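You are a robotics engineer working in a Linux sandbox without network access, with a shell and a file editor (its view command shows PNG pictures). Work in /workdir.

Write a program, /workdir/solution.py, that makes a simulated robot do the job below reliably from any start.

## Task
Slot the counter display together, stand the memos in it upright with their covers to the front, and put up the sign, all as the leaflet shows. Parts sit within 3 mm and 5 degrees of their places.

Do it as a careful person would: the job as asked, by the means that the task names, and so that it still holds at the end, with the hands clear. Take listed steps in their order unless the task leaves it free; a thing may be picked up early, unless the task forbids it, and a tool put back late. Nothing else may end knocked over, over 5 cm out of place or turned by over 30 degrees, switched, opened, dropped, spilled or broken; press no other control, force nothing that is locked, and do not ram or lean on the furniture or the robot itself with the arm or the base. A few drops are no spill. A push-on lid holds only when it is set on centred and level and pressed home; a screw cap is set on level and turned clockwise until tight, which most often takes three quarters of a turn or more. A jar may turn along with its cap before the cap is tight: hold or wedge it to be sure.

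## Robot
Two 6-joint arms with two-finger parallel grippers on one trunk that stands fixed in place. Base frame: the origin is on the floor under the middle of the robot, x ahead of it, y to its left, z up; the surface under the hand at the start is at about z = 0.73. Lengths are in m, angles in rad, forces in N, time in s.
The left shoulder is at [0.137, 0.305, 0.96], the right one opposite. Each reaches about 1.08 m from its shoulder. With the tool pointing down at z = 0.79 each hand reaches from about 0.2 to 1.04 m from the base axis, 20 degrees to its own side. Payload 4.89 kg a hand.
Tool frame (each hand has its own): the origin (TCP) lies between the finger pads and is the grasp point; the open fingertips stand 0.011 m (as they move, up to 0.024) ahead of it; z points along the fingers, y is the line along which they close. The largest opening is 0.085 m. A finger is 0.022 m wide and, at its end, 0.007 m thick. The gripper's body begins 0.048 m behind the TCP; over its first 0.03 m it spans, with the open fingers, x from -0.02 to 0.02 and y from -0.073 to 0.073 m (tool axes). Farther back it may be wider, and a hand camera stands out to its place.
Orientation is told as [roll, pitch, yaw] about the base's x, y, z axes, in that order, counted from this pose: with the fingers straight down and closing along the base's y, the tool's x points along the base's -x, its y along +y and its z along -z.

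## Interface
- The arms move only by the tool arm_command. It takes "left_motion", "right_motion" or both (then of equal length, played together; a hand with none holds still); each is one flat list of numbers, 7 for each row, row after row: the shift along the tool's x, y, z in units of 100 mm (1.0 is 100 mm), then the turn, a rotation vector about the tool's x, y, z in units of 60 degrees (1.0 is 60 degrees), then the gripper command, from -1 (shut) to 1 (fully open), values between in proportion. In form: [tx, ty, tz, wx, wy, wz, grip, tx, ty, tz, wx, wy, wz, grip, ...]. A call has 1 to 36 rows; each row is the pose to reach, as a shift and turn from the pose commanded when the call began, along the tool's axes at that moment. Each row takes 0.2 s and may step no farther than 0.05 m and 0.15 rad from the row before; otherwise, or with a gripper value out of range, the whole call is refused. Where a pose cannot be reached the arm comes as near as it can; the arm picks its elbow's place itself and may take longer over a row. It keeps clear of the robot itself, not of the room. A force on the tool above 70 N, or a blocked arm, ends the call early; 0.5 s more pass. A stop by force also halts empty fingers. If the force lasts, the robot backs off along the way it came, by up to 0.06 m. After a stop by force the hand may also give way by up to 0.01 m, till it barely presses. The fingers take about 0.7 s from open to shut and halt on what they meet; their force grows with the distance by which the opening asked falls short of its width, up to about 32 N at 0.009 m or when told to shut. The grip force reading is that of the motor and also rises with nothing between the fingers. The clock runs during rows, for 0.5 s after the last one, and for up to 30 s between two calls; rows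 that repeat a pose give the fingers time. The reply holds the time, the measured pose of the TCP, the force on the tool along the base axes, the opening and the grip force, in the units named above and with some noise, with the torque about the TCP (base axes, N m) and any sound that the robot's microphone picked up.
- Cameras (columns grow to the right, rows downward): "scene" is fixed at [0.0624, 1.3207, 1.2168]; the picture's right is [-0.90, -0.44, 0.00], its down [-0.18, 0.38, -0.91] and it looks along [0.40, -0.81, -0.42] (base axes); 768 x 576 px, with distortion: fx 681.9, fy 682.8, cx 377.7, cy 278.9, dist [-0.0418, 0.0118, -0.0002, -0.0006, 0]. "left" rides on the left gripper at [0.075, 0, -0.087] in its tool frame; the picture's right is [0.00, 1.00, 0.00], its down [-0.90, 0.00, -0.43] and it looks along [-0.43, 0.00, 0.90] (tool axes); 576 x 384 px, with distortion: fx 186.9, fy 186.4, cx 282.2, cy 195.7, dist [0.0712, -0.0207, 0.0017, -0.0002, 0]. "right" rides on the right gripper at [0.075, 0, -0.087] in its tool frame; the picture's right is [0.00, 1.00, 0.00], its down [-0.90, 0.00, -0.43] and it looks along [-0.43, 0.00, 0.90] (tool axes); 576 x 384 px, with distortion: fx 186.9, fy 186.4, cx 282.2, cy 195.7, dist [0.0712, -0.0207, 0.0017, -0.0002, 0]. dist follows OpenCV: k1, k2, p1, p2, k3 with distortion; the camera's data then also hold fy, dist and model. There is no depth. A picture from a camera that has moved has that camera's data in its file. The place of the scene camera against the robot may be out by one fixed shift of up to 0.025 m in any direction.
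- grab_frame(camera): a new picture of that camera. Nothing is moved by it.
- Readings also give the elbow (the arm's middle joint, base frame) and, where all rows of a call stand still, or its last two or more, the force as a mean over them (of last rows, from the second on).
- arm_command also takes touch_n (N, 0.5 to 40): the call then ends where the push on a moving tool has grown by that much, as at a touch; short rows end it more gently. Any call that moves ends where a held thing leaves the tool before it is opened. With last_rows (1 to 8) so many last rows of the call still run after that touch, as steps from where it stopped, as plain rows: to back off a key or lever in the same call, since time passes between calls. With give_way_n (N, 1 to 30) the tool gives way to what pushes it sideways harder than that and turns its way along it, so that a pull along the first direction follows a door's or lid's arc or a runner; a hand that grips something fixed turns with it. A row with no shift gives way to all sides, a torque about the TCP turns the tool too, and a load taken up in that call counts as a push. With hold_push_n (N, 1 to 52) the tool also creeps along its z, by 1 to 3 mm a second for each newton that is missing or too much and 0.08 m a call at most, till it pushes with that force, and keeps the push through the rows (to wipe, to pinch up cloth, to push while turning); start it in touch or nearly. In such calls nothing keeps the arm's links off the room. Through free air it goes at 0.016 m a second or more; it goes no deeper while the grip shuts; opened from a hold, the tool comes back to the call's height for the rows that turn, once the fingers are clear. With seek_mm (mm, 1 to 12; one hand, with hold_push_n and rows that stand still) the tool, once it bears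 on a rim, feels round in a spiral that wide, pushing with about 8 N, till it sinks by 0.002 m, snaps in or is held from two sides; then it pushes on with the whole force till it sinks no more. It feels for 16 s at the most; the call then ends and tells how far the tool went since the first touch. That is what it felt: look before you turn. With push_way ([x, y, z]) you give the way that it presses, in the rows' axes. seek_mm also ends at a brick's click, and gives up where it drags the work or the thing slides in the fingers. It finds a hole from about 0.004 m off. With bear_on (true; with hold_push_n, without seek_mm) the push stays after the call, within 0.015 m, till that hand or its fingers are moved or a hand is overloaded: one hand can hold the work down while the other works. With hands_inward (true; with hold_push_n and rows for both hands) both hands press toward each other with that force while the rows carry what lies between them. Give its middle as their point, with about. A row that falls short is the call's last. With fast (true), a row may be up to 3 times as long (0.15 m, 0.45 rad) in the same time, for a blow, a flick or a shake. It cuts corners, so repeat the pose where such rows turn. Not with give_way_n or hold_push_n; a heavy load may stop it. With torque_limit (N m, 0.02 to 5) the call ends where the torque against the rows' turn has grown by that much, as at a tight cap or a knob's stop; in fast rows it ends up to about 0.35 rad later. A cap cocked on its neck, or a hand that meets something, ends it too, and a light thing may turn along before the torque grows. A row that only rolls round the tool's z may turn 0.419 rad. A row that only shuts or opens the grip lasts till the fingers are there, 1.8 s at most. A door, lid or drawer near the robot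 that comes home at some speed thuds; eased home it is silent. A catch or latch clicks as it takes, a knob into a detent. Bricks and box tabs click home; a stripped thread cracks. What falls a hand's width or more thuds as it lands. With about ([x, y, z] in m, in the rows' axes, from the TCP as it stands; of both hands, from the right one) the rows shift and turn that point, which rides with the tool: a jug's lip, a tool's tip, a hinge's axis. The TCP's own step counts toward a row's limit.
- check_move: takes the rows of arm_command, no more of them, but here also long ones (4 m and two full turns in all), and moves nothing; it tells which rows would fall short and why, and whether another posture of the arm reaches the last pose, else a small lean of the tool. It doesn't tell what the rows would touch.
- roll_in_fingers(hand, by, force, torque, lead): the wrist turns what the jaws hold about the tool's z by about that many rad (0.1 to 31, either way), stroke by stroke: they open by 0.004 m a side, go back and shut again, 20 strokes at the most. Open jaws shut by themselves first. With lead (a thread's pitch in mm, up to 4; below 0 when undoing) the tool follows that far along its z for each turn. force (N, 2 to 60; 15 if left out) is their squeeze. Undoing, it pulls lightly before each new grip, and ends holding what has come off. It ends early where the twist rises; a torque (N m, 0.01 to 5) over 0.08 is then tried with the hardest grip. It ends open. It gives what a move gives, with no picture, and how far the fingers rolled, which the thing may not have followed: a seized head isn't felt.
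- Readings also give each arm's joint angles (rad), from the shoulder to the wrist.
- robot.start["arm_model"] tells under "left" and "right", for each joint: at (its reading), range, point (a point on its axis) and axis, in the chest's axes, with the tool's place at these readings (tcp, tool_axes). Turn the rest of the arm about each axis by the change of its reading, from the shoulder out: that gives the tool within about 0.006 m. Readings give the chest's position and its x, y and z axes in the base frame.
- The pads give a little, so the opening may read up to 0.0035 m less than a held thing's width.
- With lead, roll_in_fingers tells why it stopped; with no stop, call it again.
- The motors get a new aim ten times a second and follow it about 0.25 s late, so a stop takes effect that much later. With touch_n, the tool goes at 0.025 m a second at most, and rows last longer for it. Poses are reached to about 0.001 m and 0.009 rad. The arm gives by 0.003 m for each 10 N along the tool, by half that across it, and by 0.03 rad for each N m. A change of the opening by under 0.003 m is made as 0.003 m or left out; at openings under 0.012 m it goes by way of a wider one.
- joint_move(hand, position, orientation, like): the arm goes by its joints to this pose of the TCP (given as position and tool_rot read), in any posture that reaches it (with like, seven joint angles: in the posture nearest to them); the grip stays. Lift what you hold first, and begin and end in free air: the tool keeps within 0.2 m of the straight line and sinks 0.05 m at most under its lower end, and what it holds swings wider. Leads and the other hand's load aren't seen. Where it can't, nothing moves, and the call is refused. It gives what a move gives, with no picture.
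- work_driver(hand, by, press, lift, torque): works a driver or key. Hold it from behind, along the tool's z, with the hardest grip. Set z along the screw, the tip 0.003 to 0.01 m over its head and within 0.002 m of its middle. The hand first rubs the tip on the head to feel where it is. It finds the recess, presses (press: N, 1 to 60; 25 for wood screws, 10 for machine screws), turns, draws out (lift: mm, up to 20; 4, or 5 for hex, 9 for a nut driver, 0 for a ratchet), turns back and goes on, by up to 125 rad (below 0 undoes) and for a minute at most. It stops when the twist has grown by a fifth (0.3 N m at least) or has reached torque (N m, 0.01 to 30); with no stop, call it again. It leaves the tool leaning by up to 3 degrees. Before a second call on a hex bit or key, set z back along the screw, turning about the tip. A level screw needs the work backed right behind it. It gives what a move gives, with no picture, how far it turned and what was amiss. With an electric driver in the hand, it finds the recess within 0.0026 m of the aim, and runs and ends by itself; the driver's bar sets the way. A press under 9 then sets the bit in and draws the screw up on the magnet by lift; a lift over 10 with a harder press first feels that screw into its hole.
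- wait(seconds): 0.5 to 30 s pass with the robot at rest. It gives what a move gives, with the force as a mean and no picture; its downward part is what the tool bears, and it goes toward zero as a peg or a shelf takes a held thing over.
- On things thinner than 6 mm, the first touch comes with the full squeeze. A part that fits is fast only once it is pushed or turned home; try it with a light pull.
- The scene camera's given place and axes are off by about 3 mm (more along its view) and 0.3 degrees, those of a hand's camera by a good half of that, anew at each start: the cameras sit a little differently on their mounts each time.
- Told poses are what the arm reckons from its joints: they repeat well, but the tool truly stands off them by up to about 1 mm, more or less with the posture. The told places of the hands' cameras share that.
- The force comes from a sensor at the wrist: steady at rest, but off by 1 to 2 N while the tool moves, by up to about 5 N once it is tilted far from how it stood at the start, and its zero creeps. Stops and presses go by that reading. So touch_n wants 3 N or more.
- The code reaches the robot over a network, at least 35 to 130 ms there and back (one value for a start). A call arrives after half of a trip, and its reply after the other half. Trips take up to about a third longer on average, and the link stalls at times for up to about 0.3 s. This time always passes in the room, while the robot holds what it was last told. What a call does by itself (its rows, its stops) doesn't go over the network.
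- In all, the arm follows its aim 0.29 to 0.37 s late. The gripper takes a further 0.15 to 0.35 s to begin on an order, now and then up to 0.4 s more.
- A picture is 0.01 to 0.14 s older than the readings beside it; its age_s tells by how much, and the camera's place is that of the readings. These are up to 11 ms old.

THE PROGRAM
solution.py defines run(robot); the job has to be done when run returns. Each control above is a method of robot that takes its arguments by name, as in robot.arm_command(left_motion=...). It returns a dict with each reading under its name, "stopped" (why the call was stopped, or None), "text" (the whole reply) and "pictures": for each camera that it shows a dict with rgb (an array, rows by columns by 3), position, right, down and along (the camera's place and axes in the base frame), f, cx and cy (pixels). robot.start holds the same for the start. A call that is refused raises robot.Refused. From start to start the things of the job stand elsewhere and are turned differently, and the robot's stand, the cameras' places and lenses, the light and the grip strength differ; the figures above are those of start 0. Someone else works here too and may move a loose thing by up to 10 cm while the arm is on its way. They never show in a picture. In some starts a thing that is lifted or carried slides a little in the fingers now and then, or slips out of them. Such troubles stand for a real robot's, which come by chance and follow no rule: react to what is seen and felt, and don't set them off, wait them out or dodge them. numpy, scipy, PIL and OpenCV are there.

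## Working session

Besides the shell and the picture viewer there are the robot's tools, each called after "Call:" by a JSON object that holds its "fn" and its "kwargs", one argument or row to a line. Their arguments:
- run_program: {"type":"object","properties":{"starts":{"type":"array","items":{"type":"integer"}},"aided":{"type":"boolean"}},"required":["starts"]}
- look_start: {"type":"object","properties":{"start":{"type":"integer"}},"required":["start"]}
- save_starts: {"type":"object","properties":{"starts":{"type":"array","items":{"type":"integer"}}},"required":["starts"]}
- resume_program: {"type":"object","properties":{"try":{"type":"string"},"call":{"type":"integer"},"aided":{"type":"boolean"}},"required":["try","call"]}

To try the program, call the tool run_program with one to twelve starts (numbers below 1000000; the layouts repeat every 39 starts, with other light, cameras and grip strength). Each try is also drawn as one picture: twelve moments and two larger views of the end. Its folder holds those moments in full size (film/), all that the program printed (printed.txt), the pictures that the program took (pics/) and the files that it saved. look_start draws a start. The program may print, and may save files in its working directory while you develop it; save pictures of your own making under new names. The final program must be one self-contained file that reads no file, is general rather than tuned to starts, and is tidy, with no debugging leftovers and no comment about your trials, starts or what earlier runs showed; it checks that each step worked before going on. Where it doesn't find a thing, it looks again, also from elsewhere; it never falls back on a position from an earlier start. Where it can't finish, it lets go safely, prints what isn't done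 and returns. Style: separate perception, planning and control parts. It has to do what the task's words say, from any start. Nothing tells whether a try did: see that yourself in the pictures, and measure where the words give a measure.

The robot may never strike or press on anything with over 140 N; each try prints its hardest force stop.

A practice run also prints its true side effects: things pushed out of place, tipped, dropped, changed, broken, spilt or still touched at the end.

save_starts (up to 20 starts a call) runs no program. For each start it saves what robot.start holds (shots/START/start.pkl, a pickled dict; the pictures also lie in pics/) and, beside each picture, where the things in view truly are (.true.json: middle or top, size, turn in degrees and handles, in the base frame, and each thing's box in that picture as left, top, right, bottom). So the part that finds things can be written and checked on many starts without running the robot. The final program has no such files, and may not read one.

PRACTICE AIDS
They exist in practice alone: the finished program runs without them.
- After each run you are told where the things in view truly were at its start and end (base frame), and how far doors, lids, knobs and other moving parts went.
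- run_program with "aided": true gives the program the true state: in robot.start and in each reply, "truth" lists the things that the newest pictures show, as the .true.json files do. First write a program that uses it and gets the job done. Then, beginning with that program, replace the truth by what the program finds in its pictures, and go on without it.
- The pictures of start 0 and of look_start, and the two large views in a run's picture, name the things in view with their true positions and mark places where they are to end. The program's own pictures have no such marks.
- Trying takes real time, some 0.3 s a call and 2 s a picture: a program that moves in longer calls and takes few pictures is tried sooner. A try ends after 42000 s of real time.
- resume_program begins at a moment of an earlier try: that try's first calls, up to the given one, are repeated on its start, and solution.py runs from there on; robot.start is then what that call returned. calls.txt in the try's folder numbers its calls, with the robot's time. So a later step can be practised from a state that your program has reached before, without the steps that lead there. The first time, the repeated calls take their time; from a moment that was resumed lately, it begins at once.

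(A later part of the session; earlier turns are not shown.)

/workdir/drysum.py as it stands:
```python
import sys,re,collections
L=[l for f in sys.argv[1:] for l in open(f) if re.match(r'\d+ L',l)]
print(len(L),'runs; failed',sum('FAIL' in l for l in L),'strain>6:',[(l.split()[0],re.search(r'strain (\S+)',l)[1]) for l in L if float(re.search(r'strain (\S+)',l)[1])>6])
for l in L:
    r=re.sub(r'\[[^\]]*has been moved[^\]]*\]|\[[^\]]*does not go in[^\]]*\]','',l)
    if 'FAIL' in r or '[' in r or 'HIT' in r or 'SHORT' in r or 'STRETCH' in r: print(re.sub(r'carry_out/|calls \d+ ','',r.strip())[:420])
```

```bash
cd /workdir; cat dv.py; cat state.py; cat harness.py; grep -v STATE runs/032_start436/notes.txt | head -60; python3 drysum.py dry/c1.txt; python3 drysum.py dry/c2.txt
```

```text
"""offline helpers"""
import glob,json,os,pickle,sys
import numpy as np,cv2
for f in sorted(glob.glob('/workdir/src/[a-z]_*.py')): exec(compile(open(f).read(),f,'exec'))
np.set_printoptions(precision=2,suppress=True,linewidth=170)
CAM_NOM=pose([0.075,0,-0.087],np.array([[0,1,0],[-0.9026,0,-0.4304],[-0.4304,0,0.9026]]).T)
def loadpic(f):
    f=f.replace('.png',''); d=json.load(open(f+'.json')); d['rgb']=cv2.imread(f+'.png')[...,::-1].copy(); return d
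def mkview(f,mount,opening=0.085):
    v=View(loadpic(f),mount,Boxes())
    if 'scene' not in f: v.robot_boxes=gripper_boxes(opening,False).at(v.told@inv(CAM_NOM)).grown(0.001)
    return v
def draw(view,fitter,bodies,scale=3,crop=True,gain=1.0,pad=15):
    im=cv2.resize(np.clip(view.rgb[...,::-1]*float(gain),0,255).astype(np.uint8),None,fx=scale,fy=scale,interpolation=cv2.INTER_CUBIC); px=[]
    for t in fitter.traces([view],bodies):
        t.look(2); o,w=t.nearest(0.8); px.append(t.pixels)
        for p,ww in zip(t.pixels,w):
            q=(p+0.5)*scale-0.5
            cv2.circle(im,(int(q[0]*16),int(q[1]*16)),14,(0,255,0) if ww>0.4 else (255,0,255),-1,cv2.LINE_AA,4)
    if crop and px:
        px=np.concatenate(px); a=np.maximum(px.min(0)-pad,0).astype(int)*scale; b=(px.max(0)+pad).astype(int)*scale
        im=im[int(a[1]):int(b[1]),int(a[0]):int(b[0])]
    return im
def tile(ims,out,W=1800):
    rows=[];cur=[];w=0
    for im in ims:
        if w+im.shape[1]>W and cur: rows.append(cur);cur=[];w=0
        cur.append(im[:,:W]);w+=im.shape[1]
    rows.append(cur); R=[]
    for r in rows:
        h=max(i.shape[0] for i in r); x=np.hstack([cv2.copyMakeBorder(i,0,h-i.shape[0],0,0,0) for i in r]); R.append(cv2.copyMakeBorder(x,0,0,0,W-x.shape[1],0))
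    cv2.imwrite(out,np.vstack(R),[1,90])
def mm(T): t=twist(T); return np.r_[t[:3]*1000,t[3:]/DEG]
def filled(rack):
    L=[]
    for sh,T in RACK_SEATS[rack.shape]:
        b=Body(sh,T,rack); b.seat=T; L.append(b)
    return L

class Replay:
    """a robot that plays back a logged try"""
    class Refused(Exception): pass
    def __init__(s,folder):
        s.folder=folder; s.log=pickle.load(open(folder+'/log.pkl','rb')); s.k=0
        s.files=[f for f in sorted(glob.glob(folder+'/pics/*.png'),key=lambda f:int(f.split('/')[-1].split('_')[0])) if '/000_' not in f]; s.index={}
        n=0
        for k,(name,kw,r) in enumerate(s.log):
            if name=='grab_frame': s.index[k]=s.files[n] if n<len(s.files) else None; n+=1
        s.start=s.fill(0)
    def fill(s,k):
        r=dict(s.log[k][2])
        if r.get('pictures'): r['pictures']={c:{**p,'rgb':cv2.imread(s.index[k] if k else f'{s.folder}/pics/000_{c}.png')[...,::-1].copy()} for c,p in r['pictures'].items()}
        return r
    def __getattr__(s,name):
        def call(**kw):
            s.k+=1
            if s.k>=len(s.log): raise EOFError
            assert s.log[s.k][0]==name,(s.k,name,s.log[s.k][0])
            return s.fill(s.k)
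        return call

def logged_views(folder,first=0,last=10**9):
    """all views of a logged try: list of (call, camera, View), and the rig"""
    rp=Replay(folder); rig=Rig(rp); out=[]; H={h.side:h for h in rig.hands}
    for k,(name,kw,r) in enumerate(rp.log):
        if k>last: break
        if 'left_position' in r:
            for h in rig.hands: h.read(r)
        if r.get('pictures') and k>=first:
            for c,p in rp.fill(k)['pictures'].items(): out.append((k,c,rig.view(H.get(c),p)))
    return out,rig
def onplane(v,px,z):
    K=np.array([[v.focal[0],0,v.centre[0]],[0,v.focal[1],v.centre[1]],[0,0,1]])
    d=v.pose[:3,:3]@np.r_[cv2.undistortPoints(np.array([[px]],float),K,v.dist)[0,0],1]; return v.pose[:3,3]+d*(z-v.pose[2,3])/d[2]
def truth_world(i):
    """approximate poses (x,y,yaw) of base and racks from the truth of shots/i (short rack: 3 of its memos only)"""
    from tr import things
    T=things(i%39); W={}
    def of(n): return [t for t in T if t['name']==n]
    def st(c,yaw): return standing(c[0],c[1],.73,yaw*DEG)
    b=of('display base')[0]; W[BASE]=st(b['centre'],b['yaw'])
    u=of('slotted upright'); W[UPRIGHT_RACK]=st(np.mean([t['centre'] for t in u],0),u[0]['yaw']+90)
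    n=of('name rail')[0]; W[RAIL_RACK]=st(np.mean([t['centre'] for t in [n]+of('slotted rail')],0),n['yaw'])
    m=of('pocket memo'); g=[[m[0]]]
    for it in range(3):
        for t in m:
            for o in g[0]:
                d=carry(inv(st(o['centre'],o['yaw'])),t['centre'])
                if t not in g[0] and abs(d[0])<.004 and abs(o['yaw']-t['yaw'])<2: g[0].append(t)
    g.append([t for t in m if t not in g[0]]); g.sort(key=len)
    for sh,L in zip((SHORT_RACK,LONG_RACK),g):
        F=st(L[0]['centre'],L[0]['yaw']); y=carry(inv(F),[t['centre'] for t in L])[:,1]
        W[sh]=F@pose((0,(y.min()+y.max())/2 if sh is LONG_RACK else y.min()+.063,0))
    return W

def note(*a): print(*a)

def restored(folder,call):
    """a Job in the state that a logged try had at a call (no robot behind it)"""
    exec(open('/workdir/state.py').read(),globals()); rp=Replay('runs/'+folder); job=Job(rp); rp.k=call
    st=pickle.load(open('runs/'+folder+'/states.pkl','rb'))
    if call not in st: sys.exit(str(sorted(st)))
    r=next(rp.log[k][2] for k in range(call,-1,-1) if 'left_position' in rp.log[k][2])
    for h in job.rig.hands: h.read(r)
    _restore(job,st[call]); return job

def view_at(job,k,firm=True,old=False):
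    rig=job.rig; rp=rig.robot
    r=next(rp.log[j][2] for j in range(k,-1,-1) if 'left_position' in rp.log[j][2])
    for h in rig.hands: h.read(r)
    (c,p),=rp.fill(k)['pictures'].items()
    if old: p['cx']+=.5; p['cy']+=.5
    return rig.view({h.side:h for h in rig.hands}.get(c),p,firm and c!='scene')


def _snap(job):
    sc = job.scene; B = list(sc.bodies) + [b for b in job.lost if b not in sc.bodies]
    frames = [h.frame for h in job.rig.hands]
    def ref(b): return None if b is None else ('hand', frames.index(b)) if b in frames else ('body', B.index(b))
    return dict(bodies=[(b.shape.name, b.local, b.seat, b.play, ref(b.parent), b.colour, b in sc.bodies) for b in B],
                origins=[b.origin and (ref(b.origin[0]),) + tuple(b.origin[1:]) for b in B],
                stands={s.name: B.index(b) for s, b in sc.stands.items()},
                hands=[(h.mount.local, ref(h.load), h.duty, h.aim, h.asked) for h in job.rig.hands],
                scene=job.rig.scene_mount.local, calibrated=job.rig.calibrated,
                fallen=[(B.index(b), T) for b, T in job.lost.items()],
                steps=[(ref(s.part), None, s.done, getattr(s, 'home', s.seat), getattr(s, 'stuck', False)) for s in job.steps])
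def _restore(job, d):
    job.site = None
    S = {s.name: s for s in (BASE, UPRIGHT, MEMO, SIGN, LEAFLET, NAME_RAIL, RAIL, UPRIGHT_RACK, RAIL_RACK, LONG_RACK, SHORT_RACK)}
    B = [Body(S[r[0]], r[1]) for r in d['bodies']]
    def get(r): return None if r is None else job.rig.hands[r[1]].frame if r[0] == 'hand' else B[r[1]]
    for b, r in zip(B, d['bodies']): b.seat, b.play, b.parent, b.colour = r[2], r[3], get(r[4]), r[5]
    job.scene.bodies[:] = [b for b, r in zip(B, d['bodies']) if r[6]]
    job.scene.stands.update({S[n]: B[k] for n, k in d['stands'].items()})
    for h, r in zip(job.rig.hands, d['hands']): h.mount.local, h.load, h.duty, h.aim, h.asked = r[0], get(r[1]), {x: x for x in (RESTING, WORKING, WATCHING)}[r[2]], r[3], r[4]
    job.rig.scene_mount.local, job.rig.calibrated = d['scene'], d['calibrated']
    job.lost.update({B[k]: T for k, T in d['fallen']})
    for s, r in zip(job.steps, d['steps']): s.part, s.origin, s.done, s.home, s.stuck = get(r[0]), r[1] and (get(r[1][0]),) + tuple(r[1][1:]), r[2], *(r[3:] or (s.seat, False))
    for s in job.steps:
        if s.origin: s.part.origin = s.origin
    for b, o in zip(B, d.get('origins', ())): b.origin = o and (get(o[0]),) + tuple(o[1:])
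_STATES = {}
def _keep(job): _STATES[len(_ROBOT.log) - 1] = _snap(job); return ''
_restore0 = _restore
def _restore(job, d):
    _restore0(job, d); job.site = job.scene.stands[BASE].pose if BASE in job.scene.stands else None


import pickle as _pickle, traceback as _tb, time as _time
_run = run
class _Logged:
    def __init__(s, robot):
        s._r = robot; s.log = []; s.Refused = robot.Refused; s.start = robot.start; s._add('start', {}, robot.start)
    def _add(s, name, kw, r):
        r = dict(r)
        if r.get('pictures'): r['pictures'] = {c: {k: v for k, v in p.items() if k != 'rgb'} for c, p in r['pictures'].items()}
        s.log.append((name, kw, r))
    def __getattr__(s, name):
        def call(**kw):
            r = getattr(s._r, name)(**kw); s._add(name, kw, r); return r
        return call
_NOTES = []
def note(*a):
    _NOTES.append(f'[{len(_ROBOT.log)-1}] ' + ' '.join(np.array2string(x, precision=2, suppress_small=True, max_line_width=200) if isinstance(x, np.ndarray) else f'{x:.2f}' if isinstance(x, float) else str(x) for x in a))
def run(robot):
    global _ROBOT
    _ROBOT = _Logged(robot); t = _time.time()
    try: _run(_ROBOT)
    except Exception: print(_tb.format_exc()[-300:]); note(_tb.format_exc())
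    finally:
        note('real', _time.time() - t, 'cpu', _time.process_time())
        _pickle.dump(_ROBOT.log, open('log.pkl', 'wb')); _pickle.dump(_STATES, open('states.pkl', 'wb')); open('notes.txt', 'w').write('\n'.join(_NOTES) + '\n')
def mm(T): t = twist(T); return np.r_[t[:3] * 1000, t[3:] / DEG]
def _force(hand): return np.array(next(r for _, _, r in _ROBOT.log[::-1] if hand.side + '_force' in r)[hand.side + '_force'])
[0] fingers [ 0.45 -0.27 -0.8   0.13  0.02 -0.03] 0.69 138
[1] fingers [ 0.21  0.08 -0.53 -0.07  0.2  -0.25] 0.70 138
[19] place rail rack 0.61/0.58(1024,179,-67) 0.31/0.50(930,143,111) 0.46/0.46(1006,226,-68) 0.25/0.46(912,186,112) 0.28/0.43(941,111,111) 0.42/0.41(994,257,-68)
[19] place long memo rack 0.61/0.76(553,-149,-123) 0.60/0.74(550,-152,55) 0.51/0.65(585,-176,55) 0.50/0.64(587,-173,-123) 0.48/0.63(517,-126,-123) 0.49/0.62(515,-129,55)
[19] place short memo rack 0.59/0.71(436,-279,-127) 0.56/0.70(433,-283,52) 0.39/0.59(466,-309,52) 0.41/0.59(469,-304,-126) 0.43/0.53(399,-257,52) 0.43/0.53(402,-254,-127)
[19] place upright rack 0.49/0.65(730,73,-69) 0.35/0.54(693,59,-70) 0.26/0.51(688,55,114) 0.30/0.51(734,74,-79) 0.26/0.49(743,43,111) 0.29/0.48(726,77,-56)
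[19] place base 0.57/0.66(827,-61,-134) 0.29/0.47(801,-33,-133) 0.24/0.42(807,-61,-116) 0.25/0.41(771,-115,-135) 0.33/0.40(835,-68,45) 0.20/0.39(830,-32,-125)
[19] place leaflet 0.44/0.74(818,-207,-139) 0.65/0.47(819,-267,36) 0.25/0.43(841,-217,-148) 0.26/0.43(801,-167,-151) 0.24/0.43(814,-222,-124) 0.00/0.40(974,-251,36)
[23] track short memo rack 0.56 865 [ 0.42 -3.98 -0.88] | 0.55 470 [ 0.5  2.  -0.6] | 0.59 395 [ 0.5  2.  -0.6]
[28] track long memo rack 0.67 943 [ 3.37 -0.98  0.21] | 0.66 458 [ 0.4 -1.2  0.1] | 0.69 485 [ 0.4 -1.2  0.1]
[33] track upright rack 0.64 1994 [ 1.46 -1.76  0.19] | 0.66 958 [-0.1 -0.9 -0.4] | 0.62 1036 [-0.1 -0.9 -0.4]
[38] track base 0.78 1254 [ 0.31 -2.55  0.46] | 0.77 888 [-0.2 -0.2  1.2] | 0.81 366 [-0.2 -0.2  1.2]
[43] track rail rack 0.65 692 [-0.69 -4.25  0.05] | 0.61 847 [ 0.1 -0.6 -0.6] | 0.52 891 [ 0.1 -0.6 -0.6]
[44] memo [-0.16 -0.26 -0.28 -0.2  -0.29]
[44] track long memo rack 0.71 1968 [ 0.11  0.45 -0.14] | 0.67 451 [ 0.2 -1.   0.2] | 0.69 482 [ 0.2 -1.   0.2] | 0.73 741 [ 0.2 -1.   0.2]
[44] memo [-0.01 -0.11 -0.17 -0.26]
[44] track short memo rack 0.64 1398 [1.12 3.39 0.38] | 0.65 416 [ 0.7 -0.4 -0.3] | 0.60 393 [ 0.7 -0.4 -0.3] | 0.66 461 [ 0.7 -0.4 -0.3]
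[44] colours [-63.79 -60.14 -17.98  44.83  50.78  69.53 195.4  209.94 210.8 ]
[44] lettering 0.4991883 0.00
[44] mounts [ 1.19 -1.32 -0.85  0.06 -0.04  0.02] [-0.84 -1.63 -2.18 -0.33  0.11 -0.13] 0.64 21044
[44] found ra [1030.  180.  -68.] 0.69 lo [ 552. -152. -123.] 0.69 sh [ 435. -282. -129.] 0.69 up [732.  73. -69.] 0.63 ba [ 828.  -62. -134.] 0.69 le [ 820. -267.   37.] 0.11
[46] scene camera [-1.85 11.99 -7.04 -0.22  0.27 -0.02] 0.76 8014
[46] base move 17.10 17.10 [0. 0. 0.]
[46] == upright 1 left [ 11.42  -0.   102.1  177.27  -0.    31.26]
[49] track upright rack 0.61 844 [-0.6  -0.4   0.17] | 0.61 844 [-0.   0.  -0.1]
[49] stands 0.78/712 0.83/990 0.76/565 0.61/856 0.77/1264 0.00/0
[51] track upright rack 0.61 756 [ 1.13 -0.03 -0.1 ] | 0.61 756 [-0.  0. -0.]
[51] lean [ 0.03 -0.01  0.01  1.03 -0.   -0.18]
[53] settle 0 0.41
[54] gripped 4.10 [ 0.3 -1.9  1.9] [-0.68 -0.14 -0.14  0.06 -0.    0.14]
[56] track upright rack 0.62 722 [-0.25 -0.31  0.09] | 0.62 722 [ 0.   0.  -0.2]
[56] lifted [ 0.2 -1.4  1.3] 0.62 684 0.62 722
[57] watcher [ -79.67 -283.2   269.5 ]
[61] track base 0.67 1227 [0.3  0.17 0.27] | 0.82 197 [ 0.1 -0.   0.3] | 0.60 827 [-0.4 -0.2  1. ] | 0.81 203 [-0.4 -0.5 -0.2]
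[61] stands 0.70/756 0.79/297 0.00/0 0.53/1291 0.67/1227 0.22/87
[61] locate upright 0.63 0.59 [-0.12 -0.16 -0.09  0.14  0.09 -0.13] 0.67/37 0.62/177 0.00/0
[61] held 0.53 [-0.14 -0.04  0.13 -0.2   0.08  0.01]
[65] track base 0.69 1298 [ 0.39 -0.23 -0.1 ] | 0.85 259 [ 0.2 -0.   0.5] | 0.60 812 [-0.4  0.   1.2] | 0.79 227 [-0.1 -0.2  0.6]
[65] stands 0.75/778 0.83/326 0.00/0 0.54/1314 0.69/1298 0.23/79
[65] locate upright 0.67 0.63 [-0.14 -0.14 -0.37 -0.02  0.05 -0.09] 0.66/34 0.67/180 0.00/0
[65] held 0.46 [-0.13 -0.04  0.1  -0.23  0.06 -0.02]
[67] settle 1 0.96
[67] aimed (0, 0) [ 0.67  0.06  0.17  0.09 -0.23  0.31]
[71] track base 0.68 1337 [ 0.51  0.32 -0.09] | 0.83 319 [ 0.2 -0.1  0.8] | 0.59 772 [-0.3  0.1  1.2] | 0.77 246 [-0.2 -0.2 -0.1]
[71] locate upright 0.65 0.61 [ 0.84 -0.09 -0.28  0.05 -0.37 -0.08] 0.71/35 0.64/166 0.00/0
[71] held 0.99 [-0.06 -0.03 -0.08 -0.13  0.    0.03]
[71] slid 45.00 [ 0.7   0.08 47.42 -0.1  -1.87  0.3 ] [-1.6 -1.4  6.9] 0.99
[75] track base 0.70 1345 [0.32 0.07 0.05] | 0.82 316 [ 0.2 -0.1  0.9] | 0.62 740 [-0.1 -0.1  1.1] | 0.76 289 [-0.3 -0.3 -0.5]
[75] locate upright 0.62 0.58 [-0.18 -0.08  1.03  0.08  0.33 -0.05] 0.72/30 0.60/152 0.00/0
[75] held 1.25 [-0.17 -0.02  0.15 -0.09  0.08  0.  ]
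[75] slid 22.00 [ 0.49  0.25 22.76  0.09 -1.01  0.16] [ 0.  -1.4  6.6] 1.25
[79] track base 0.70 1340 [ 0.23 -0.03 -0.01] | 0.81 296 [ 0.2 -0.   1. ] | 0.63 726 [-0.2 -0.1  1.2] | 0.78 318 [-0.2 -0.4  0.7]
[79] locate upright 0.65 0.61 [ 0.02 -0.09  0.31  0.17  0.06 -0.04] 0.72/34 0.64/150 0.00/0
[79] held 0.53 [-0.05 -0.01  0.13 -0.06  0.02 -0.02]
[79] slid 11.00 [-0.26  0.02 10.97 -0.12 -1.1   0.09] [-1.  -0.7  6.3] 0.53
[83] track base 0.70 1324 [ 0.13  0.05 -0.01] | 0.79 274 [ 0.2 -0.1  1.1] | 0.63 726 [-0.2 -0.   1.1] | 0.77 324 [-0.3 -0.4  0.5]
[83] locate upright 0.63 0.58 [-0.98  0.05  0.24 -0.1   0.61 -0.  ] 0.75/31 0.60/131 0.00/0
[83] held 1.16 [-0.03  0.   -0.04 -0.    0.04 -0.01]
[83] slid -4.00 [0.29 0.5  1.13 0.09 0.01 0.04] [-1.9 -0.2 12.3] 1.16
[88] track base 0.71 1550 [-0.05 -0.14  0.02] | 0.84 418 [ 0.2 -0.1  1. ] | 0.64 877 [-0.2  0.1  1.3] | 0.76 255 [-0.3 -0.3 -0.1]
78 runs; failed 0 strain>6: []
78 runs; failed 1 strain>6: []
210 L15 FAIL sign 427s strain 0.7 purple memo of row 2 (base moved 77,-61 at upright 3)  [sign: no hand can bring the part to its seat @fetch]*2
212 L17 ok 60s strain 1.4 sign (rail rack moved -38,15 at upright 1)  [sign: the part cannot be brought to its seat as it is held @set_in/setting] x> [sign: the part has to be taken anew @]
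```

View /workdir/runs/032_start436/film.png

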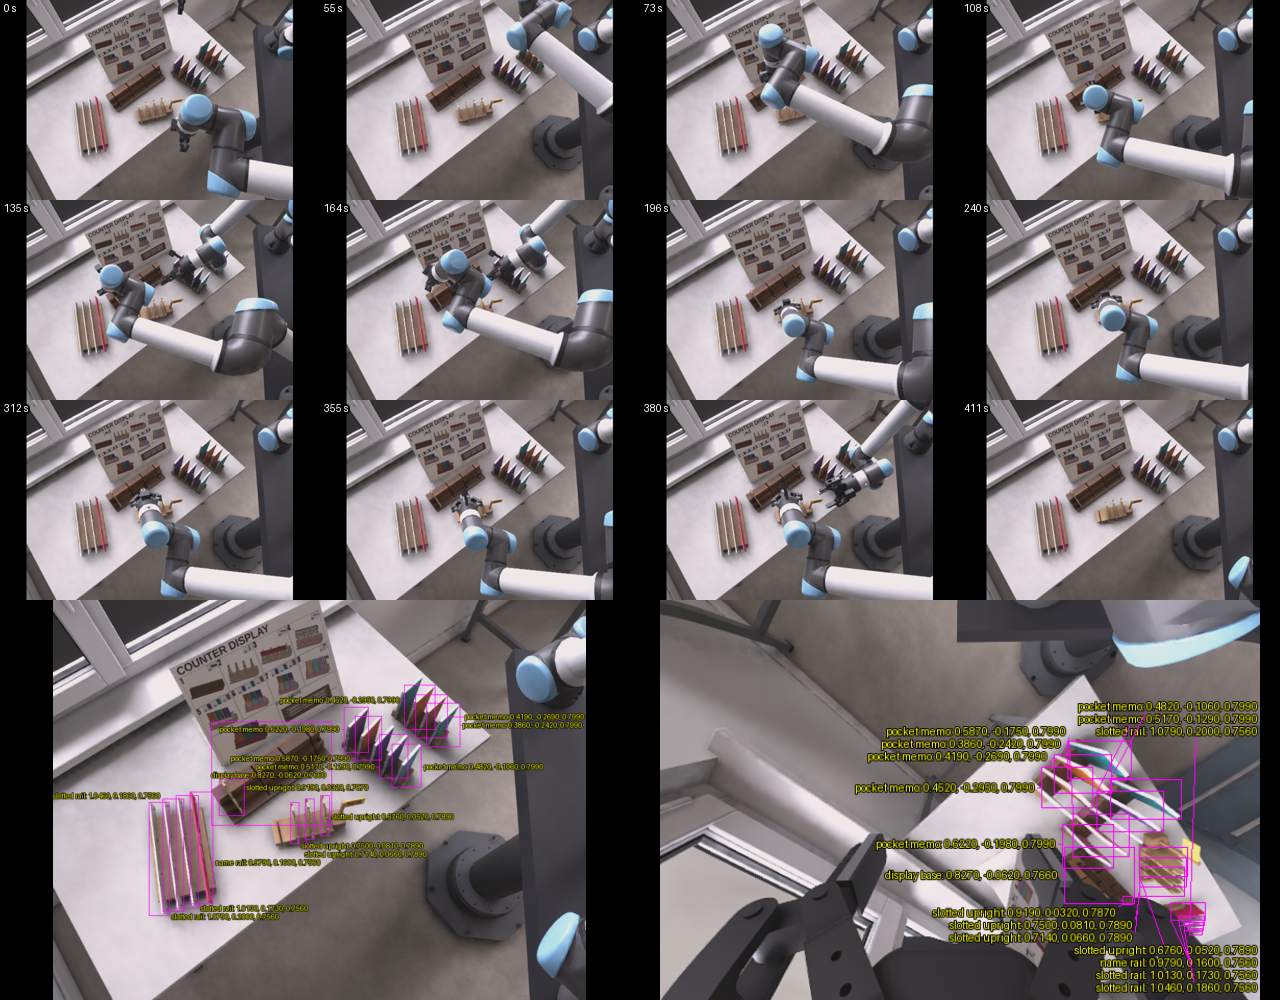

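```bash
cd /workdir && cat src/d_survey.py src/e_scene.py
```

```text
def colour_shares(hues):
    """How much each pixel looks like each of the kit's colours, up to 1. Dark means darker than what is round it."""
    light, red, yellow = np.moveaxis(hues, -1, 0)
    round_about = cv2.GaussianBlur(hues, (0, 0), 8)[..., 0]
    wood = ramp(yellow, 0.1, 0.2) * ramp(red, 0.02, 0.1) * ramp(red + yellow, 1.0, 0.8)
    teal, purple = ramp(red, -0.1, -0.3), ramp(yellow, -0.1, -0.22) * ramp(red, -0.1, 0.0)
    orange = ramp(red + yellow, 0.65, 0.85) * ramp(yellow, 0.2, 0.35) * ramp(red, 0.2, 0.3)
    return {"wood": wood, "walnut": wood * ramp(light, 0.15, -0.45), "birch": wood * ramp(light, -1.0, -0.6),
            "teal": teal, "purple": purple, "orange": orange, "cover": np.maximum.reduce([teal, purple, orange]),
            "crimson": ramp(red - yellow, 0.35, 0.6) * ramp(red, 0.4, 0.6), "yellow": ramp(yellow - red, 0.35, 0.6),
            "plain": ramp(np.hypot(red, yellow), 0.25, 0.12), "dark": np.clip((round_about - light) / 0.2, -1, 1)}


class Survey:
    """What several views agree on at each spot of level planes over the table."""

    CELL = 0.004

    def __init__(self, views, low, high, hiding=Boxes()):
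        self.views, self.hiding, self.layers = views, hiding, {}
        self.low = np.array(low[:2], float)
        self.size = 2 * np.ceil((np.array(high[:2]) - self.low) / self.CELL / 2).astype(int)

    def layer(self, height):
        """For each look, a map of how strongly the views show it at a height over the table."""
        level = round(height / self.CELL)
        if level not in self.layers:
            spots = self.low + (2 * np.stack(np.indices(self.size // 2), -1) + 0.5) * self.CELL
            points = np.insert(spots, 2, TABLE_Z + level * self.CELL, axis=-1)
            sums, weights = {}, 0.1
            for view in self.views:
                looks, weight = self._looks(view, points)
                sums = {name: sums.get(name, 0) + weight * look for name, look in looks.items()}
                weights = weights + weight
            self.layers[level] = {name: (total / weights).astype(np.float32) for name, total in sums.items()}
        return self.layers[level]

    def _looks(self, view, points):
        """One view's maps of colours and of edge directions on a plane, and the weight of each spot."""
        def to_cells(image):
            return cv2.resize(image, tuple(self.size[::-1].tolist()), interpolation=cv2.INTER_AREA)

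        sight = view.pose[:3, 3] - points
        seen = view.sees(points.reshape(-1, 3), self.hiding).reshape(points.shape[:2])
        sharp = np.minimum(1, view.focal[0] * 0.0025 * sight[..., 2] / (sight ** 2).sum(-1)).clip(0) ** 2
        weight = to_cells(cv2.erode(seen.astype(np.float32), np.ones((3, 3))) * sharp)
        fine = cv2.resize(view.project(points).astype(np.float32), None, fx=4, fy=4)
        hues = view.sample(view.hues, fine)
        dx, dy = (cv2.Sobel(hues, cv2.CV_32F, *order, scale=1 / 8) for order in ((0, 1), (1, 0)))
        xx, yy, xy = (cv2.GaussianBlur((a * b).sum(-1), (0, 0), 1.0) for a, b in ((dx, dx), (dy, dy), (dx, dy)))
        energy = xx + yy + 0.04 ** 2
        looks = {"cos": to_cells((yy - xx) / energy), "sin": to_cells(-2 * xy / energy)}
        return {**colour_shares(to_cells(hues)), **looks}, weight

    def places(self, members, count, yaws):
        """The likeliest poses, each with its score, of a group of (shape, pose within the group)."""
        marks = [(look, carry(T, points), weight / len(points), heading(T))
                 for shape, T in members for look, points, weight in shape.marks]
        total = sum(max(weight, 0) * len(points) for _, points, weight, _ in marks)
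        pad = int(max(norm(points[:, :2], axis=1).max() for _, points, _, _ in marks) / self.CELL) + 2
        found = []
        for yaw in yaws:
            score = np.zeros(self.size, np.float32)
            for look, points, weight, turn in marks:
                layer, twice = self.layer(points[0, 2]), 2 * (yaw + turn)
                image = layer[look] if look != "edge" else cv2.addWeighted(
                    layer["cos"], np.cos(twice), layer["sin"], np.sin(twice), 0)
                image = cv2.copyMakeBorder(image * np.float32(weight / total), *[pad] * 4, cv2.BORDER_CONSTANT)
                for i, j in np.round(carry(standing(0, 0, 0, yaw), points)[:, :2] / self.CELL).astype(int) + pad:
                    score += image[i:i + self.size[0], j:j + self.size[1]]
            peaks = np.argwhere((score == cv2.dilate(score, np.ones((7, 7)))) & (score > 0.6 * score.max()))
            found += [(score[tuple(at)], *(self.low + at * self.CELL), yaw) for at in peaks]
        best = []
        for score, x, y, yaw in sorted(found, reverse=True):
            if all(np.hypot(x - b[1], y - b[2]) > 0.025 or abs(wrap(yaw - b[3])) > 15 * DEG for b in best):
                best.append((score, x, y, yaw))
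            if len(best) == count:
                break
        return [(score, standing(x, y, TABLE_Z, yaw)) for score, x, y, yaw in best]

    def sprawls(self, part, floors):
        """Poses, the likeliest first, in which a part may rest with an edge on one of the floors."""
        shape, pad, tallest, found = part.shape, 40, 0.135, []
        colour, weight, xs, zs = COATS[shape]
        coat = np.array(list(itertools.product(xs, [0], zs))) * MM
        layers = [self.layer(height) for height in np.arange(0, max(floors) + tallest + 2 * self.CELL, self.CELL)]
        cos, sin, tint = (np.array([layer[look] for layer in layers]) for look in ("cos", "sin", part.colour or colour))
        looks = [(cos * np.cos(twice) + sin * np.sin(twice)) / 30 for twice in np.arange(12) * np.pi / 6]
        looks = np.pad(np.int16(1e4 * np.array(looks + [tint * weight / len(coat)])), [(0, 0)] * 2 + [(pad, pad)] * 2)
        looks = np.lib.stride_tricks.sliding_window_view(looks, self.size, (2, 3))
        for side, tilt, floor in itertools.product((0, 90), range(0, 360, 6), floors):
            T = resting(shape.boxes, pose(turn=tilt * DEG * X) @ pose(turn=side * DEG * Y) @ pose(-shape.middle), floor)
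            if shape.boxes.at(T).corners()[:, 2].max() > floor + tallest:
                continue
            ways = shape.edges[:, 1:] @ T[:3, :3].T
            shown = np.nonzero((ways[:, 1:, 2].max(1) > 0.3) & (abs(ways[:, 0, 2]) < 0.7))[0]
            shown = shown[np.linspace(0, len(shown) - 1, 30).astype(int)]
            points, angles = carry(T, np.r_[shape.edges[shown, 0], coat]), np.arctan2(*ways[shown, 0, 1::-1].T)
            for yaw in np.arange(0, 360, 4) * DEG:
                i, j, level = np.round(carry(standing(0, 0, 0, yaw), points) / self.CELL).astype(int).T
                look = np.r_[np.round((angles + yaw) / (15 * DEG)).astype(int) % 12, [12] * len(coat)]
                score = looks[look, level, i + pad, j + pad].sum(0, dtype=np.int16)
                spot = self.low + self.CELL * np.array(np.unravel_index(score.argmax(), score.shape))
                found.append((score.max(), standing(*spot, TABLE_Z, yaw) @ T))
        return [T for _, T in sorted(found, key=lambda entry: -entry[0])]


class Scene:
    """What is known of the things on the table, and the ways to bring that up to date from pictures."""

    ON_TABLE = spread(3, 3, 0, 0, 0, 1)
    AREA = (0.05, -0.7), (1.35, 1.2)
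    STANDS = (RAIL_RACK, LONG_RACK, SHORT_RACK, UPRIGHT_RACK, BASE, LEAFLET)

    def __init__(self):
        self.bodies = []
        self.stands = {}
        self.vacated = []
        self.fitter = Fitter(self.bodies)
        self.least_share = {shape: 0.18 if shape is LEAFLET else 0.3 for shape in self.STANDS}
        self.good_share = dict.fromkeys(self.STANDS, 0.42)

    def group(self, root):
        """A stand, followed by what it carries."""
        return [root] + [b for b in self.bodies if root in b.lineage()[1:]]

    def borne_out(self, views, root):
        """How well the views show a stand with what it carries, leaving out the white rails, which glare hides."""
        return self.fitter.match(views, [b for b in self.group(root) if b.shape is not RAIL])

    def obstacles(self, without=()):
        return Boxes.join(b.boxes for b in self.bodies if b not in without)

    def unused(self):
        """The parts that are not yet in the display."""
        return [b for b in self.bodies if b not in self.stands.values() and b.parent is not self.stands[BASE]]

    def skyline(self):
        """The height of the tallest thing of the kit that stands on the table."""
        stands = [root for root in self.stands.values() if root.shape is not LEAFLET]
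        return max([b.boxes.corners()[:, 2].max() for root in stands for b in self.group(root)], default=TABLE_Z)

    def footprint(self, further=()):
        """The outline round everywhere that a stand has stood, which is sure to be table, and round further points."""
        corners = [np.reshape(further, (-1, 3)), *self.vacated] + [b.boxes.corners() for b in self.stands.values()]
        return cv2.convexHull(np.concatenate(corners)[:, :2].astype(np.float32))

    def forget(self):
        for known in (self.bodies, self.stands, self.vacated):
            known.clear()

    def discover(self, views, enough):
        """Look for the stands that are still missing: the racks, the base and the leaflet."""
        survey = Survey(views, *self.AREA)
        for shape in self.STANDS:
            if shape not in self.stands:
                root = Body(shape, np.eye(4))
                members = [root] + [Body(part, seat, root, RACK_PLAY[part]) for part, seat in RACK_SEATS.get(shape, [])]
                if self.place(members, survey, np.arange(0, 360, 4) * DEG, enough):
                    self.stands[shape] = root
                    self.bodies += members
        return len(self.stands) == len(self.STANDS)

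    def find_again(self, views, root):
        """Look for a stand round the place where it was last seen."""
        middle, yaws = root.pose[:2, 3], heading(root.pose) + np.arange(-60, 61, 3) * DEG
        return self.place(self.group(root), Survey(views, middle - 0.34, middle + 0.34), yaws, 0.6)

    def place(self, members, survey, yaws, enough):
        """Put a stand, with what it carries, where the survey's pictures show it best, if that scores enough."""
        root, others = members[0], self.obstacles(members)
        layout = [(b.shape, inv(root.pose) @ b.pose) for b in members]
        scored = []
        before = root.local
        for colours, root.local in survey.places(layout, 14, yaws):
            if len(scored) < 6 and root.boxes.gap(others) > -0.012:
                views = nearest_views(survey.views, root, 4)
                self.fitter.search(views, members, root, spread(12, 12, 0, 0, 0, 4), tries=1500)
                self.fitter.refine(views, members, {root: self.ON_TABLE}, widths=(1.5, 1.0))
                scored.append((self.fitter.match(views, members).share + 0.5 * colours, colours, root.local))
        note('place', root.shape.name, *['%.2f/%.2f(%d,%d,%d)' % (s - c / 2, c, *(twist(T)[[0, 1, 5]] / [MM, MM, DEG])) for s, c, T in scored])
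        score, _, best = max(scored, key=lambda entry: entry[0], default=(0, 0, before))
        root.local = best if score > enough else before
        return score > enough

    def fit(self, views, bodies, widths=(1.5, 1.0, 0.7, 0.7)):
        """Refine the bodies, and the cameras' mounts with them, each within its play."""
        movers = list(bodies) + [view.mount for view in views]
        plays = {m: self.ON_TABLE if m.play is None else m.play for m in movers}
        self.fitter.refine(views, bodies, plays, {m: m.seat for m in movers if m.play is not None}, widths)

    def fit_all(self, views):
        """Refine everything at once, with the cameras' mounts taken anew."""
        for view in views:
            view.mount.local = view.mount.seat
        self.fit(views, self.bodies, (2.5, 2.0, 1.5))
        self.fit(views, self.bodies)

    def track(self, views, root, span=spread(10, 6, 0, 0, 0, 1.5)):
        """Bring a stand and what it carries up to date. False if the views do not show it where it was."""
        group = self.group(root)
        before = {mover: mover.local for mover in group + [view.mount for view in views]}
        leading = [view for view in views if view.mount.firm] or views
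        self.fitter.search(leading, group, root, span, tries=2500)
        for view in views:
            if view not in leading:
                self.fitter.search([view], group, view.mount, spread(3, 3, 3), tries=500)
        self.fit(views, group, (2.0, 1.5, 1.0, 0.7))
        match = self.borne_out(views, root)
        note('track', root.shape.name, *match, mm(inv(before[root]) @ root.local)[[0, 1, 5]], *[x for v in views[:3] for x in ('|', *self.fitter.match([v], group), mm(inv(v.mount.seat) @ v.mount.local)[:3].round(1))])
        if match.share < self.good_share[root.shape]:
            note('lost', root.shape.name, *match)
            for mover, local in before.items():
                mover.local = local
        return match.share >= self.good_share[root.shape]

    def locate(self, views, part, span, pivot=np.eye(4), others=(), floor=-np.inf):
        """Find a part within a span of where it is thought to be, or of one of the other poses given.

        It is moved far only if that fits better, and never under the floor, a height in its carrier's frame.
        Returns the share of its edges that are borne out.
        """
        start, found = part.local, []
        for (k, part.local), searched in itertools.product(enumerate((start, *others)), (False, True)):
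            if searched:
                self.fitter.search(views, [part], part, span, pivot)
            self.fitter.refine(views, [part], {part: part.play})
            sunk = ramp(floor - part.shape.boxes.at(part.local).corners()[:, 2].min(), 0.0015, 0.004)
            found.append((self.fitter.match(views, [part]).share - 0.04 * (searched + (k > 0)) - sunk, part.local))
        share, part.local = max(found, key=lambda entry: entry[0])
        note('locate', part.shape.name, *[s for s, T in found], mm(inv(start) @ part.local), *['%.2f/%d' % self.fitter.match([v], [part]) for v in views])
        return share

    def fallen_poses(self, views, part, dropped, floors):
        """Where a dropped part may be: tipped over on the spot, or wherever the views suggest and it has room."""
        shape, others, spot = part.shape, self.obstacles([part]), dropped[:2, 3]
        upright, likely = standing(*spot, 0, heading(dropped)), []
        for T in Survey(views, spot - 0.22, spot + 0.22, others.grown(0.002)).sprawls(part, floors)[:6000]:
            boxes = shape.boxes.at(T)
            corners = boxes.corners()
            if len(likely) < 25 and all(norm(corners - other, axis=1).max() > 0.015 for _, other in likely):
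                if -0.007 < boxes.gap(others) < (np.inf if corners[:, 2].min() < TABLE_Z + 0.003 else 0.006):
                    likely.append((T, corners))
        return [resting(shape.boxes, upright @ pose(aside * MM * Y, tilt * DEG * X), TABLE_Z + floors[-1])
                for aside in (-16, 0, 16) for tilt in range(-96, 97, 12)] + [T for T, _ in likely]

    def find_fallen(self, views, part, dropped, floors):
        """Find a part that lies or leans loose near where it was dropped. Returns the share of its edges borne out."""
        shape, others = part.shape, self.obstacles([part])
        pivot = pose(shape.middle)

        def fitted(start, spans):
            part.local = start
            for span in spans:
                self.fitter.search(nearest_views(views, part, 4), [part], part, span, pivot, 800)
            self.fitter.refine(views, [part], {part: spread(3, 3, 3, 3, 3, 3)})
            share, count = self.fitter.match(views, [part])
            sunk = max(-part.boxes.gap(others), TABLE_Z - part.boxes.corners()[:, 2].min())
            return share * ramp(count, 0, 60 * len(views)) - 0.3 * ramp(sunk, 0.005, 0.014), part.local

        def turned(T):
            share, T = fitted(T, spans[1:])
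            return share + 0.05 * T[:3, 0] @ dropped[:3, 0] + 0.05 * T[2, 2] + self.printed(views, part), share, T

        part.parent, spans = None, (spread(0, 10, 0, 7, 0, 7), spread(9, 0, 6, 0, 5, 0), spread(0, 6, 0, 3, 0, 3))
        found = sorted((fitted(T, spans) for T in self.fallen_poses(views, part, dropped, floors)), key=lambda e: -e[0])
        flips = [turned(T @ pivot @ pose(turn=np.pi * axis) @ inv(pivot))
                 for _, T in found[:3] for axis in (0 * X, X, Y, Z)]
        note('fallen', part.shape.name, *[s for s, _ in found[:5]], '|', *['%.2f/%.2f' % f[:2] for f in flips])
        _, share, part.local = max(flips, key=lambda entry: entry[0])
        return share

    def out_of_place(self, views):
        """The stands, with their shares of edges borne out, that the views should show well but do not."""
        matches = {root: self.borne_out(views, root) for root in self.stands.values()}
        note('stands', *['%.2f/%d' % m for m in matches.values()])
        return [(root, share) for root, (share, count) in matches.items()
                if count > 100 and share < self.least_share[root.shape]]

    def align_camera(self, views):
        """Find how the scene camera truly stands, from those of its views that the arms hide least."""
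        views = sorted(views, key=lambda view: self.fitter.match([view], self.bodies).count)[-2:]
        mount = views[0].mount
        self.fitter.search(views, self.bodies, mount, spread(30, 30, 30))
        self.fitter.refine(views, self.bodies, {mount: mount.play}, widths=(2, 1.5, 1, 0.7, 0.7))
        note('scene camera', mm(mount.local), *self.fitter.match(views, self.bodies))

    def face_hues(self, views, body, xs, side, zs):
        """For each view that faces it, a patch of one face of a part (x by z), not a number where hidden."""
        depth = side * (body.shape.boxes.halves[0, 1] / MM + 0.2)
        points = carry(body.pose, np.array(list(itertools.product(xs, [depth], zs))) * MM)
        for view in views:
            if side * body.pose[:3, 1] @ unit(view.pose[:3, 3] - points.mean(0)) > 0.15:
                hues = view.sample(view.hues, view.project(points))
                hues[~view.sees(points, self.obstacles([body]).grown(0.002))] = np.nan
                yield hues.reshape(len(xs), len(zs), 3)

    def lettering(self, views, body, side):
        """How much lighter the line of a part's title is, on one of its faces, than the ground over and under it."""
        (xs, zs, aside), total, count = TITLES[body.shape], 0.0, 1
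        for patch in self.face_hues(views, body, xs, side, zs):
            lines = patch[np.isfinite(patch).all((1, 2)), :, 0]
            light = lines.sum(0)
            total += (light[aside:-aside] - np.maximum(light[:-2 * aside], light[2 * aside:])).max().clip(0)
            count += len(lines)
        return total / count

    def printed(self, views, body):
        """How well the views show a part's print where it belongs: above zero for, below zero against."""
        total = 0.0
        for side, x0, x1, z0, z1, paleness in PRINTS.get(body.shape, ()):
            patches = self.face_hues(views, body, range(x0, x1), side, [*range(z0, z1), z0 - 5, z1 + 4])
            lines = [norm(line[:, 1:], axis=1) for patch in patches for line in patch if np.isfinite(line).all()]
            pale = np.clip([1 - chroma[:-2].mean() / (chroma[-2:].mean() + 0.01) for chroma in lines], 0, 1)
            total += (paleness * (2 * pale - paleness)).sum() / max(len(lines), x1 - x0)
        return total

    def backwards(self, views, body):
        """How much more a part's back looks like its front than its front does."""
        return self.lettering(views, body, 1) - self.lettering(views, body, -1)

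    def read_memos(self, views):
        """Turn each memo so that its cover is the face with the title, and give it its colour.

        Where the two faces look much alike, its neighbours in the rack decide.
        """
        for rack in (self.stands[LONG_RACK], self.stands[SHORT_RACK]):
            memos = self.group(rack)[1:]
            doubts = [self.backwards(views, memo) for memo in memos]
            note('memo', np.array(doubts))
            for memo, doubt in zip(memos, doubts + np.mean(doubts)):
                memo.seat = memo.local = memo.seat @ standing(0, 0, 0, np.pi * (doubt > 0))
            self.track(nearest_views(views, rack, 4), rack, spread(7, 2, 0, 0, 0, 1))
        memos, angles = [b for b in self.bodies if b.shape is MEMO], []
        for memo in memos:
            patches = [p.reshape(-1, 3) for side in (-1, 1)
                       for p in self.face_hues(views, memo, range(-24, 25, 6), side, range(84, 123, 4))]
            _, red, yellow = np.nanmedian(np.concatenate(patches + [np.zeros((1, 3))]), 0)
            angles.append(wrap(np.arctan2(yellow, red) - 70 * DEG))
        note('colours', np.sort(angles) / DEG + 70)
        for rank, k in enumerate(np.argsort(angles)):
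            memos[k].colour = ("purple", "orange", "teal")[rank * 3 // len(memos)]

    def read_name_rail(self, views):
        """Turn the name rail so that its front is the face with the lettering."""
        rail = next(b for b in self.bodies if b.shape is NAME_RAIL)
        note('lettering', self.lettering(views, rail, -1), self.lettering(views, rail, 1))
        rail.seat = rail.local = rail.seat @ standing(0, 0, 0, np.pi * (self.backwards(views, rail) > 0.1))


def align_hand_camera(view, tool):
    """Find how a hand's camera truly sits, from the open gripper in its picture and the tool's pose."""
    fitter, gripper, mount = Fitter([]), [Body(gripper_outline(), tool)], view.mount
    fitter.search([view], gripper, mount, spread(6, 6, 7), tries=40000)
    fitter.refine([view], gripper, {mount: mount.play}, {mount: mount.seat})
    note('fingers', mm(mount.local), *fitter.match([view], gripper))
    if fitter.match([view], gripper).share > 0.45:
        mount.seat, mount.play = mount.local, spread(0.2, 0.4, 0.3, 0.1, 0.08, 0.08)
    mount.local = mount.seat


def nearest_views(views, body, count):
    """The views that show a body largest."""
    points = body.boxes.corners()

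    def size(view):
        return view.sees(points, Boxes()).mean() * view.focal[0] / norm(view.pose[:3, 3] - points.mean(0))

    return sorted(views, key=size, reverse=True)[:count]
```

```bash
cd /workdir && grep -h "place leaflet" runs/02[569]_*/notes.txt runs/032_*/notes.txt | cut -c1-130 | awk '{print $1,$4,$5,$6}' ; grep -h " found " runs/032_*/notes.txt | sed 's/.* le /le /'
```

```text
[19] 0.49/0.86(681,443,-95) 0.50/0.80(681,443,-95) 0.28/0.51(668,449,-103)
[19] 0.50/0.91(695,424,-94) 0.24/0.48(726,637,-98) 0.26/0.47(833,508,79)
[19] 0.30/0.82(879,-36,-148) 0.00/0.44(610,891,136) 0.23/0.43(943,-162,30)
[19] 0.45/0.73(908,-135,-139) 0.30/0.45(894,-109,-147) 0.34/0.45(954,-132,-148)
[19] 0.40/0.84(728,328,-97) 0.25/0.49(780,538,-104) 0.23/0.45(723,107,-90)
[19] 0.36/0.76(792,-276,-132) 0.26/0.49(799,-300,-122) 0.14/0.46(655,-393,-154)
[19] 0.50/0.78(928,-28,-134) 0.00/0.46(1018,-127,43) 0.16/0.42(783,-143,-151)
[19] 0.53/0.74(821,-268,-134) 0.37/0.52(825,-280,-128) 0.26/0.46(819,-227,-148)
[19] 0.51/0.79(760,363,-102) 0.28/0.48(826,567,-109) 0.22/0.44(756,446,-80)
[19] 0.56/0.73(927,-210,-135) 0.33/0.49(936,-230,-126) 0.00/0.42(702,820,160)
[19] 0.51/0.84(729,482,-84) 0.22/0.50(684,489,-97) 0.00/0.49(854,480,91)
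[19] 0.48/0.88(606,515,-86) 0.22/0.57(734,516,93) 0.22/0.45(581,529,-106)
[19] 0.34/0.72(849,-310,-137) 0.23/0.47(832,-324,-127) 0.25/0.42(739,-479,-135)
[19] 0.58/0.73(868,-164,-138) 0.40/0.49(878,-180,-132) 0.37/0.45(922,-270,7)
[19] 0.35/0.84(813,-109,-127) 0.14/0.53(692,-222,-149) 0.25/0.50(817,-124,-117)
[19] 0.44/0.87(694,586,-93) 0.24/0.59(823,568,81) 0.33/0.53(708,596,-99)
[19] 0.54/0.78(818,-213,-138) 0.26/0.44(836,-213,-151) 0.27/0.44(812,-168,-152)
[19] 0.39/0.88(678,445,-89) 0.15/0.52(654,242,-96) 0.32/0.46(746,482,-108)
[19] 0.57/0.87(641,418,-79) 0.21/0.58(606,435,-92) 0.18/0.51(660,235,-93)
[19] 0.51/0.65(954,-240,-139) 0.00/0.41(602,932,136) 
[19] 0.40/0.66(956,-173,-136) 0.40/0.61(961,-175,-135) 0.00/0.46(590,948,136)
[19] 0.51/0.77(832,-220,-135) 0.23/0.53(806,-172,-148) 0.36/0.51(840,-238,-126)
[19] 0.46/0.68(947,-182,-131) 0.33/0.50(963,-196,-124) 0.28/0.45(975,-168,-145)
[19] 0.57/0.74(858,-197,-147) 0.26/0.51(420,802,-45) 0.26/0.50(508,716,-44)
[19] 0.46/0.74(775,-275,-135) 0.42/0.55(775,-284,-129) 0.00/0.48(626,903,136)
[19] 0.51/0.83(631,449,-94) 0.27/0.53(655,660,-98) 0.31/0.48(781,516,77)
[19] 0.55/0.86(838,-64,-144) 0.31/0.52(816,-32,-152) 0.28/0.49(675,-214,-136)
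[19] 0.44/0.91(602,410,-78) 0.19/0.54(628,245,-93) 0.23/0.50(745,433,98)
[19] 0.63/0.72(880,-223,-136) 0.28/0.51(894,-210,-147) 0.29/0.47(864,-168,-153)
[19] 0.62/0.86(635,603,-80) 0.24/0.50(758,605,94) 0.17/0.49(645,439,-101)
[19] 0.42/0.86(699,466,-92) 0.25/0.53(736,679,-100) 0.25/0.49(839,551,79)
[19] 0.55/0.73(844,-201,-135) 0.38/0.52(850,-217,-129) 0.00/0.44(634,904,136)
[19] 0.51/0.87(734,548,-95) 0.28/0.49(740,529,-88) 0.23/0.49(784,755,-100)
[19] 0.35/0.70(925,-270,-139) 0.30/0.51(927,-279,-133) 0.20/0.48(423,761,-45)
[19] 0.44/0.74(861,-166,-119) 0.30/0.54(865,-176,-111) 0.22/0.47(820,-127,-134)
[19] 0.40/0.86(818,-33,-148) 0.00/0.46(682,-467,43) 0.00/0.46(562,971,136)
[19] 0.59/0.65(956,-243,-140) 0.60/0.58(956,-244,-139) 0.36/0.45(970,-256,-149)
[19] 0.42/0.79(932,-29,-134) 0.13/0.44(757,-146,-142) 0.00/0.44(546,991,136)
[19] 0.50/0.69(962,-175,-135) 0.28/0.44(961,-188,-126) 0.30/0.44(985,-157,-146)
[19] 0.47/0.75(829,-216,-135) 0.25/0.50(810,-172,-149) 0.37/0.49(840,-237,-127)
[19] 0.50/0.67(943,-178,-130) 0.29/0.41(974,-161,-139) 0.25/0.40(434,770,-44)
[19] 0.63/0.74(877,-219,-136) 0.00/0.46(622,912,136) 0.28/0.45(541,698,-45)
[19] 0.49/0.70(927,-210,-135) 0.38/0.46(941,-227,-126) 0.22/0.42(618,684,-26)
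[19] 0.48/0.74(842,-199,-135) 0.36/0.52(852,-221,-126) 0.00/0.42(1006,-236,40)
[19] 0.49/0.68(927,-273,-138) 0.34/0.49(927,-276,-133) 0.21/0.49(423,762,-41)
[19] 0.46/0.73(869,-162,-138) 0.35/0.52(878,-177,-132) 0.29/0.40(927,-270,7)
[19] 0.41/0.74(910,-137,-139) 0.31/0.47(923,-157,-132) 0.00/0.43(626,875,136)
[19] 0.44/0.74(818,-207,-139) 0.65/0.47(819,-267,36) 0.25/0.43(841,-217,-148)
le [ 958. -246. -140.] 0.52
le [ 930.  -32. -135.] 0.25
le [ 959. -178. -136.] 0.49
le [ 830. -221. -135.] 0.47
le [ 945. -180. -130.] 0.50
le [ 878. -221. -136.] 0.52
le [ 926. -210. -135.] 0.45
le [ 844. -204. -135.] 0.37
le [ 927. -276. -139.] 0.41
le [ 868. -164. -139.] 0.46
le [ 911. -140. -139.] 0.42
le [ 820. -267.   37.] 0.11
```

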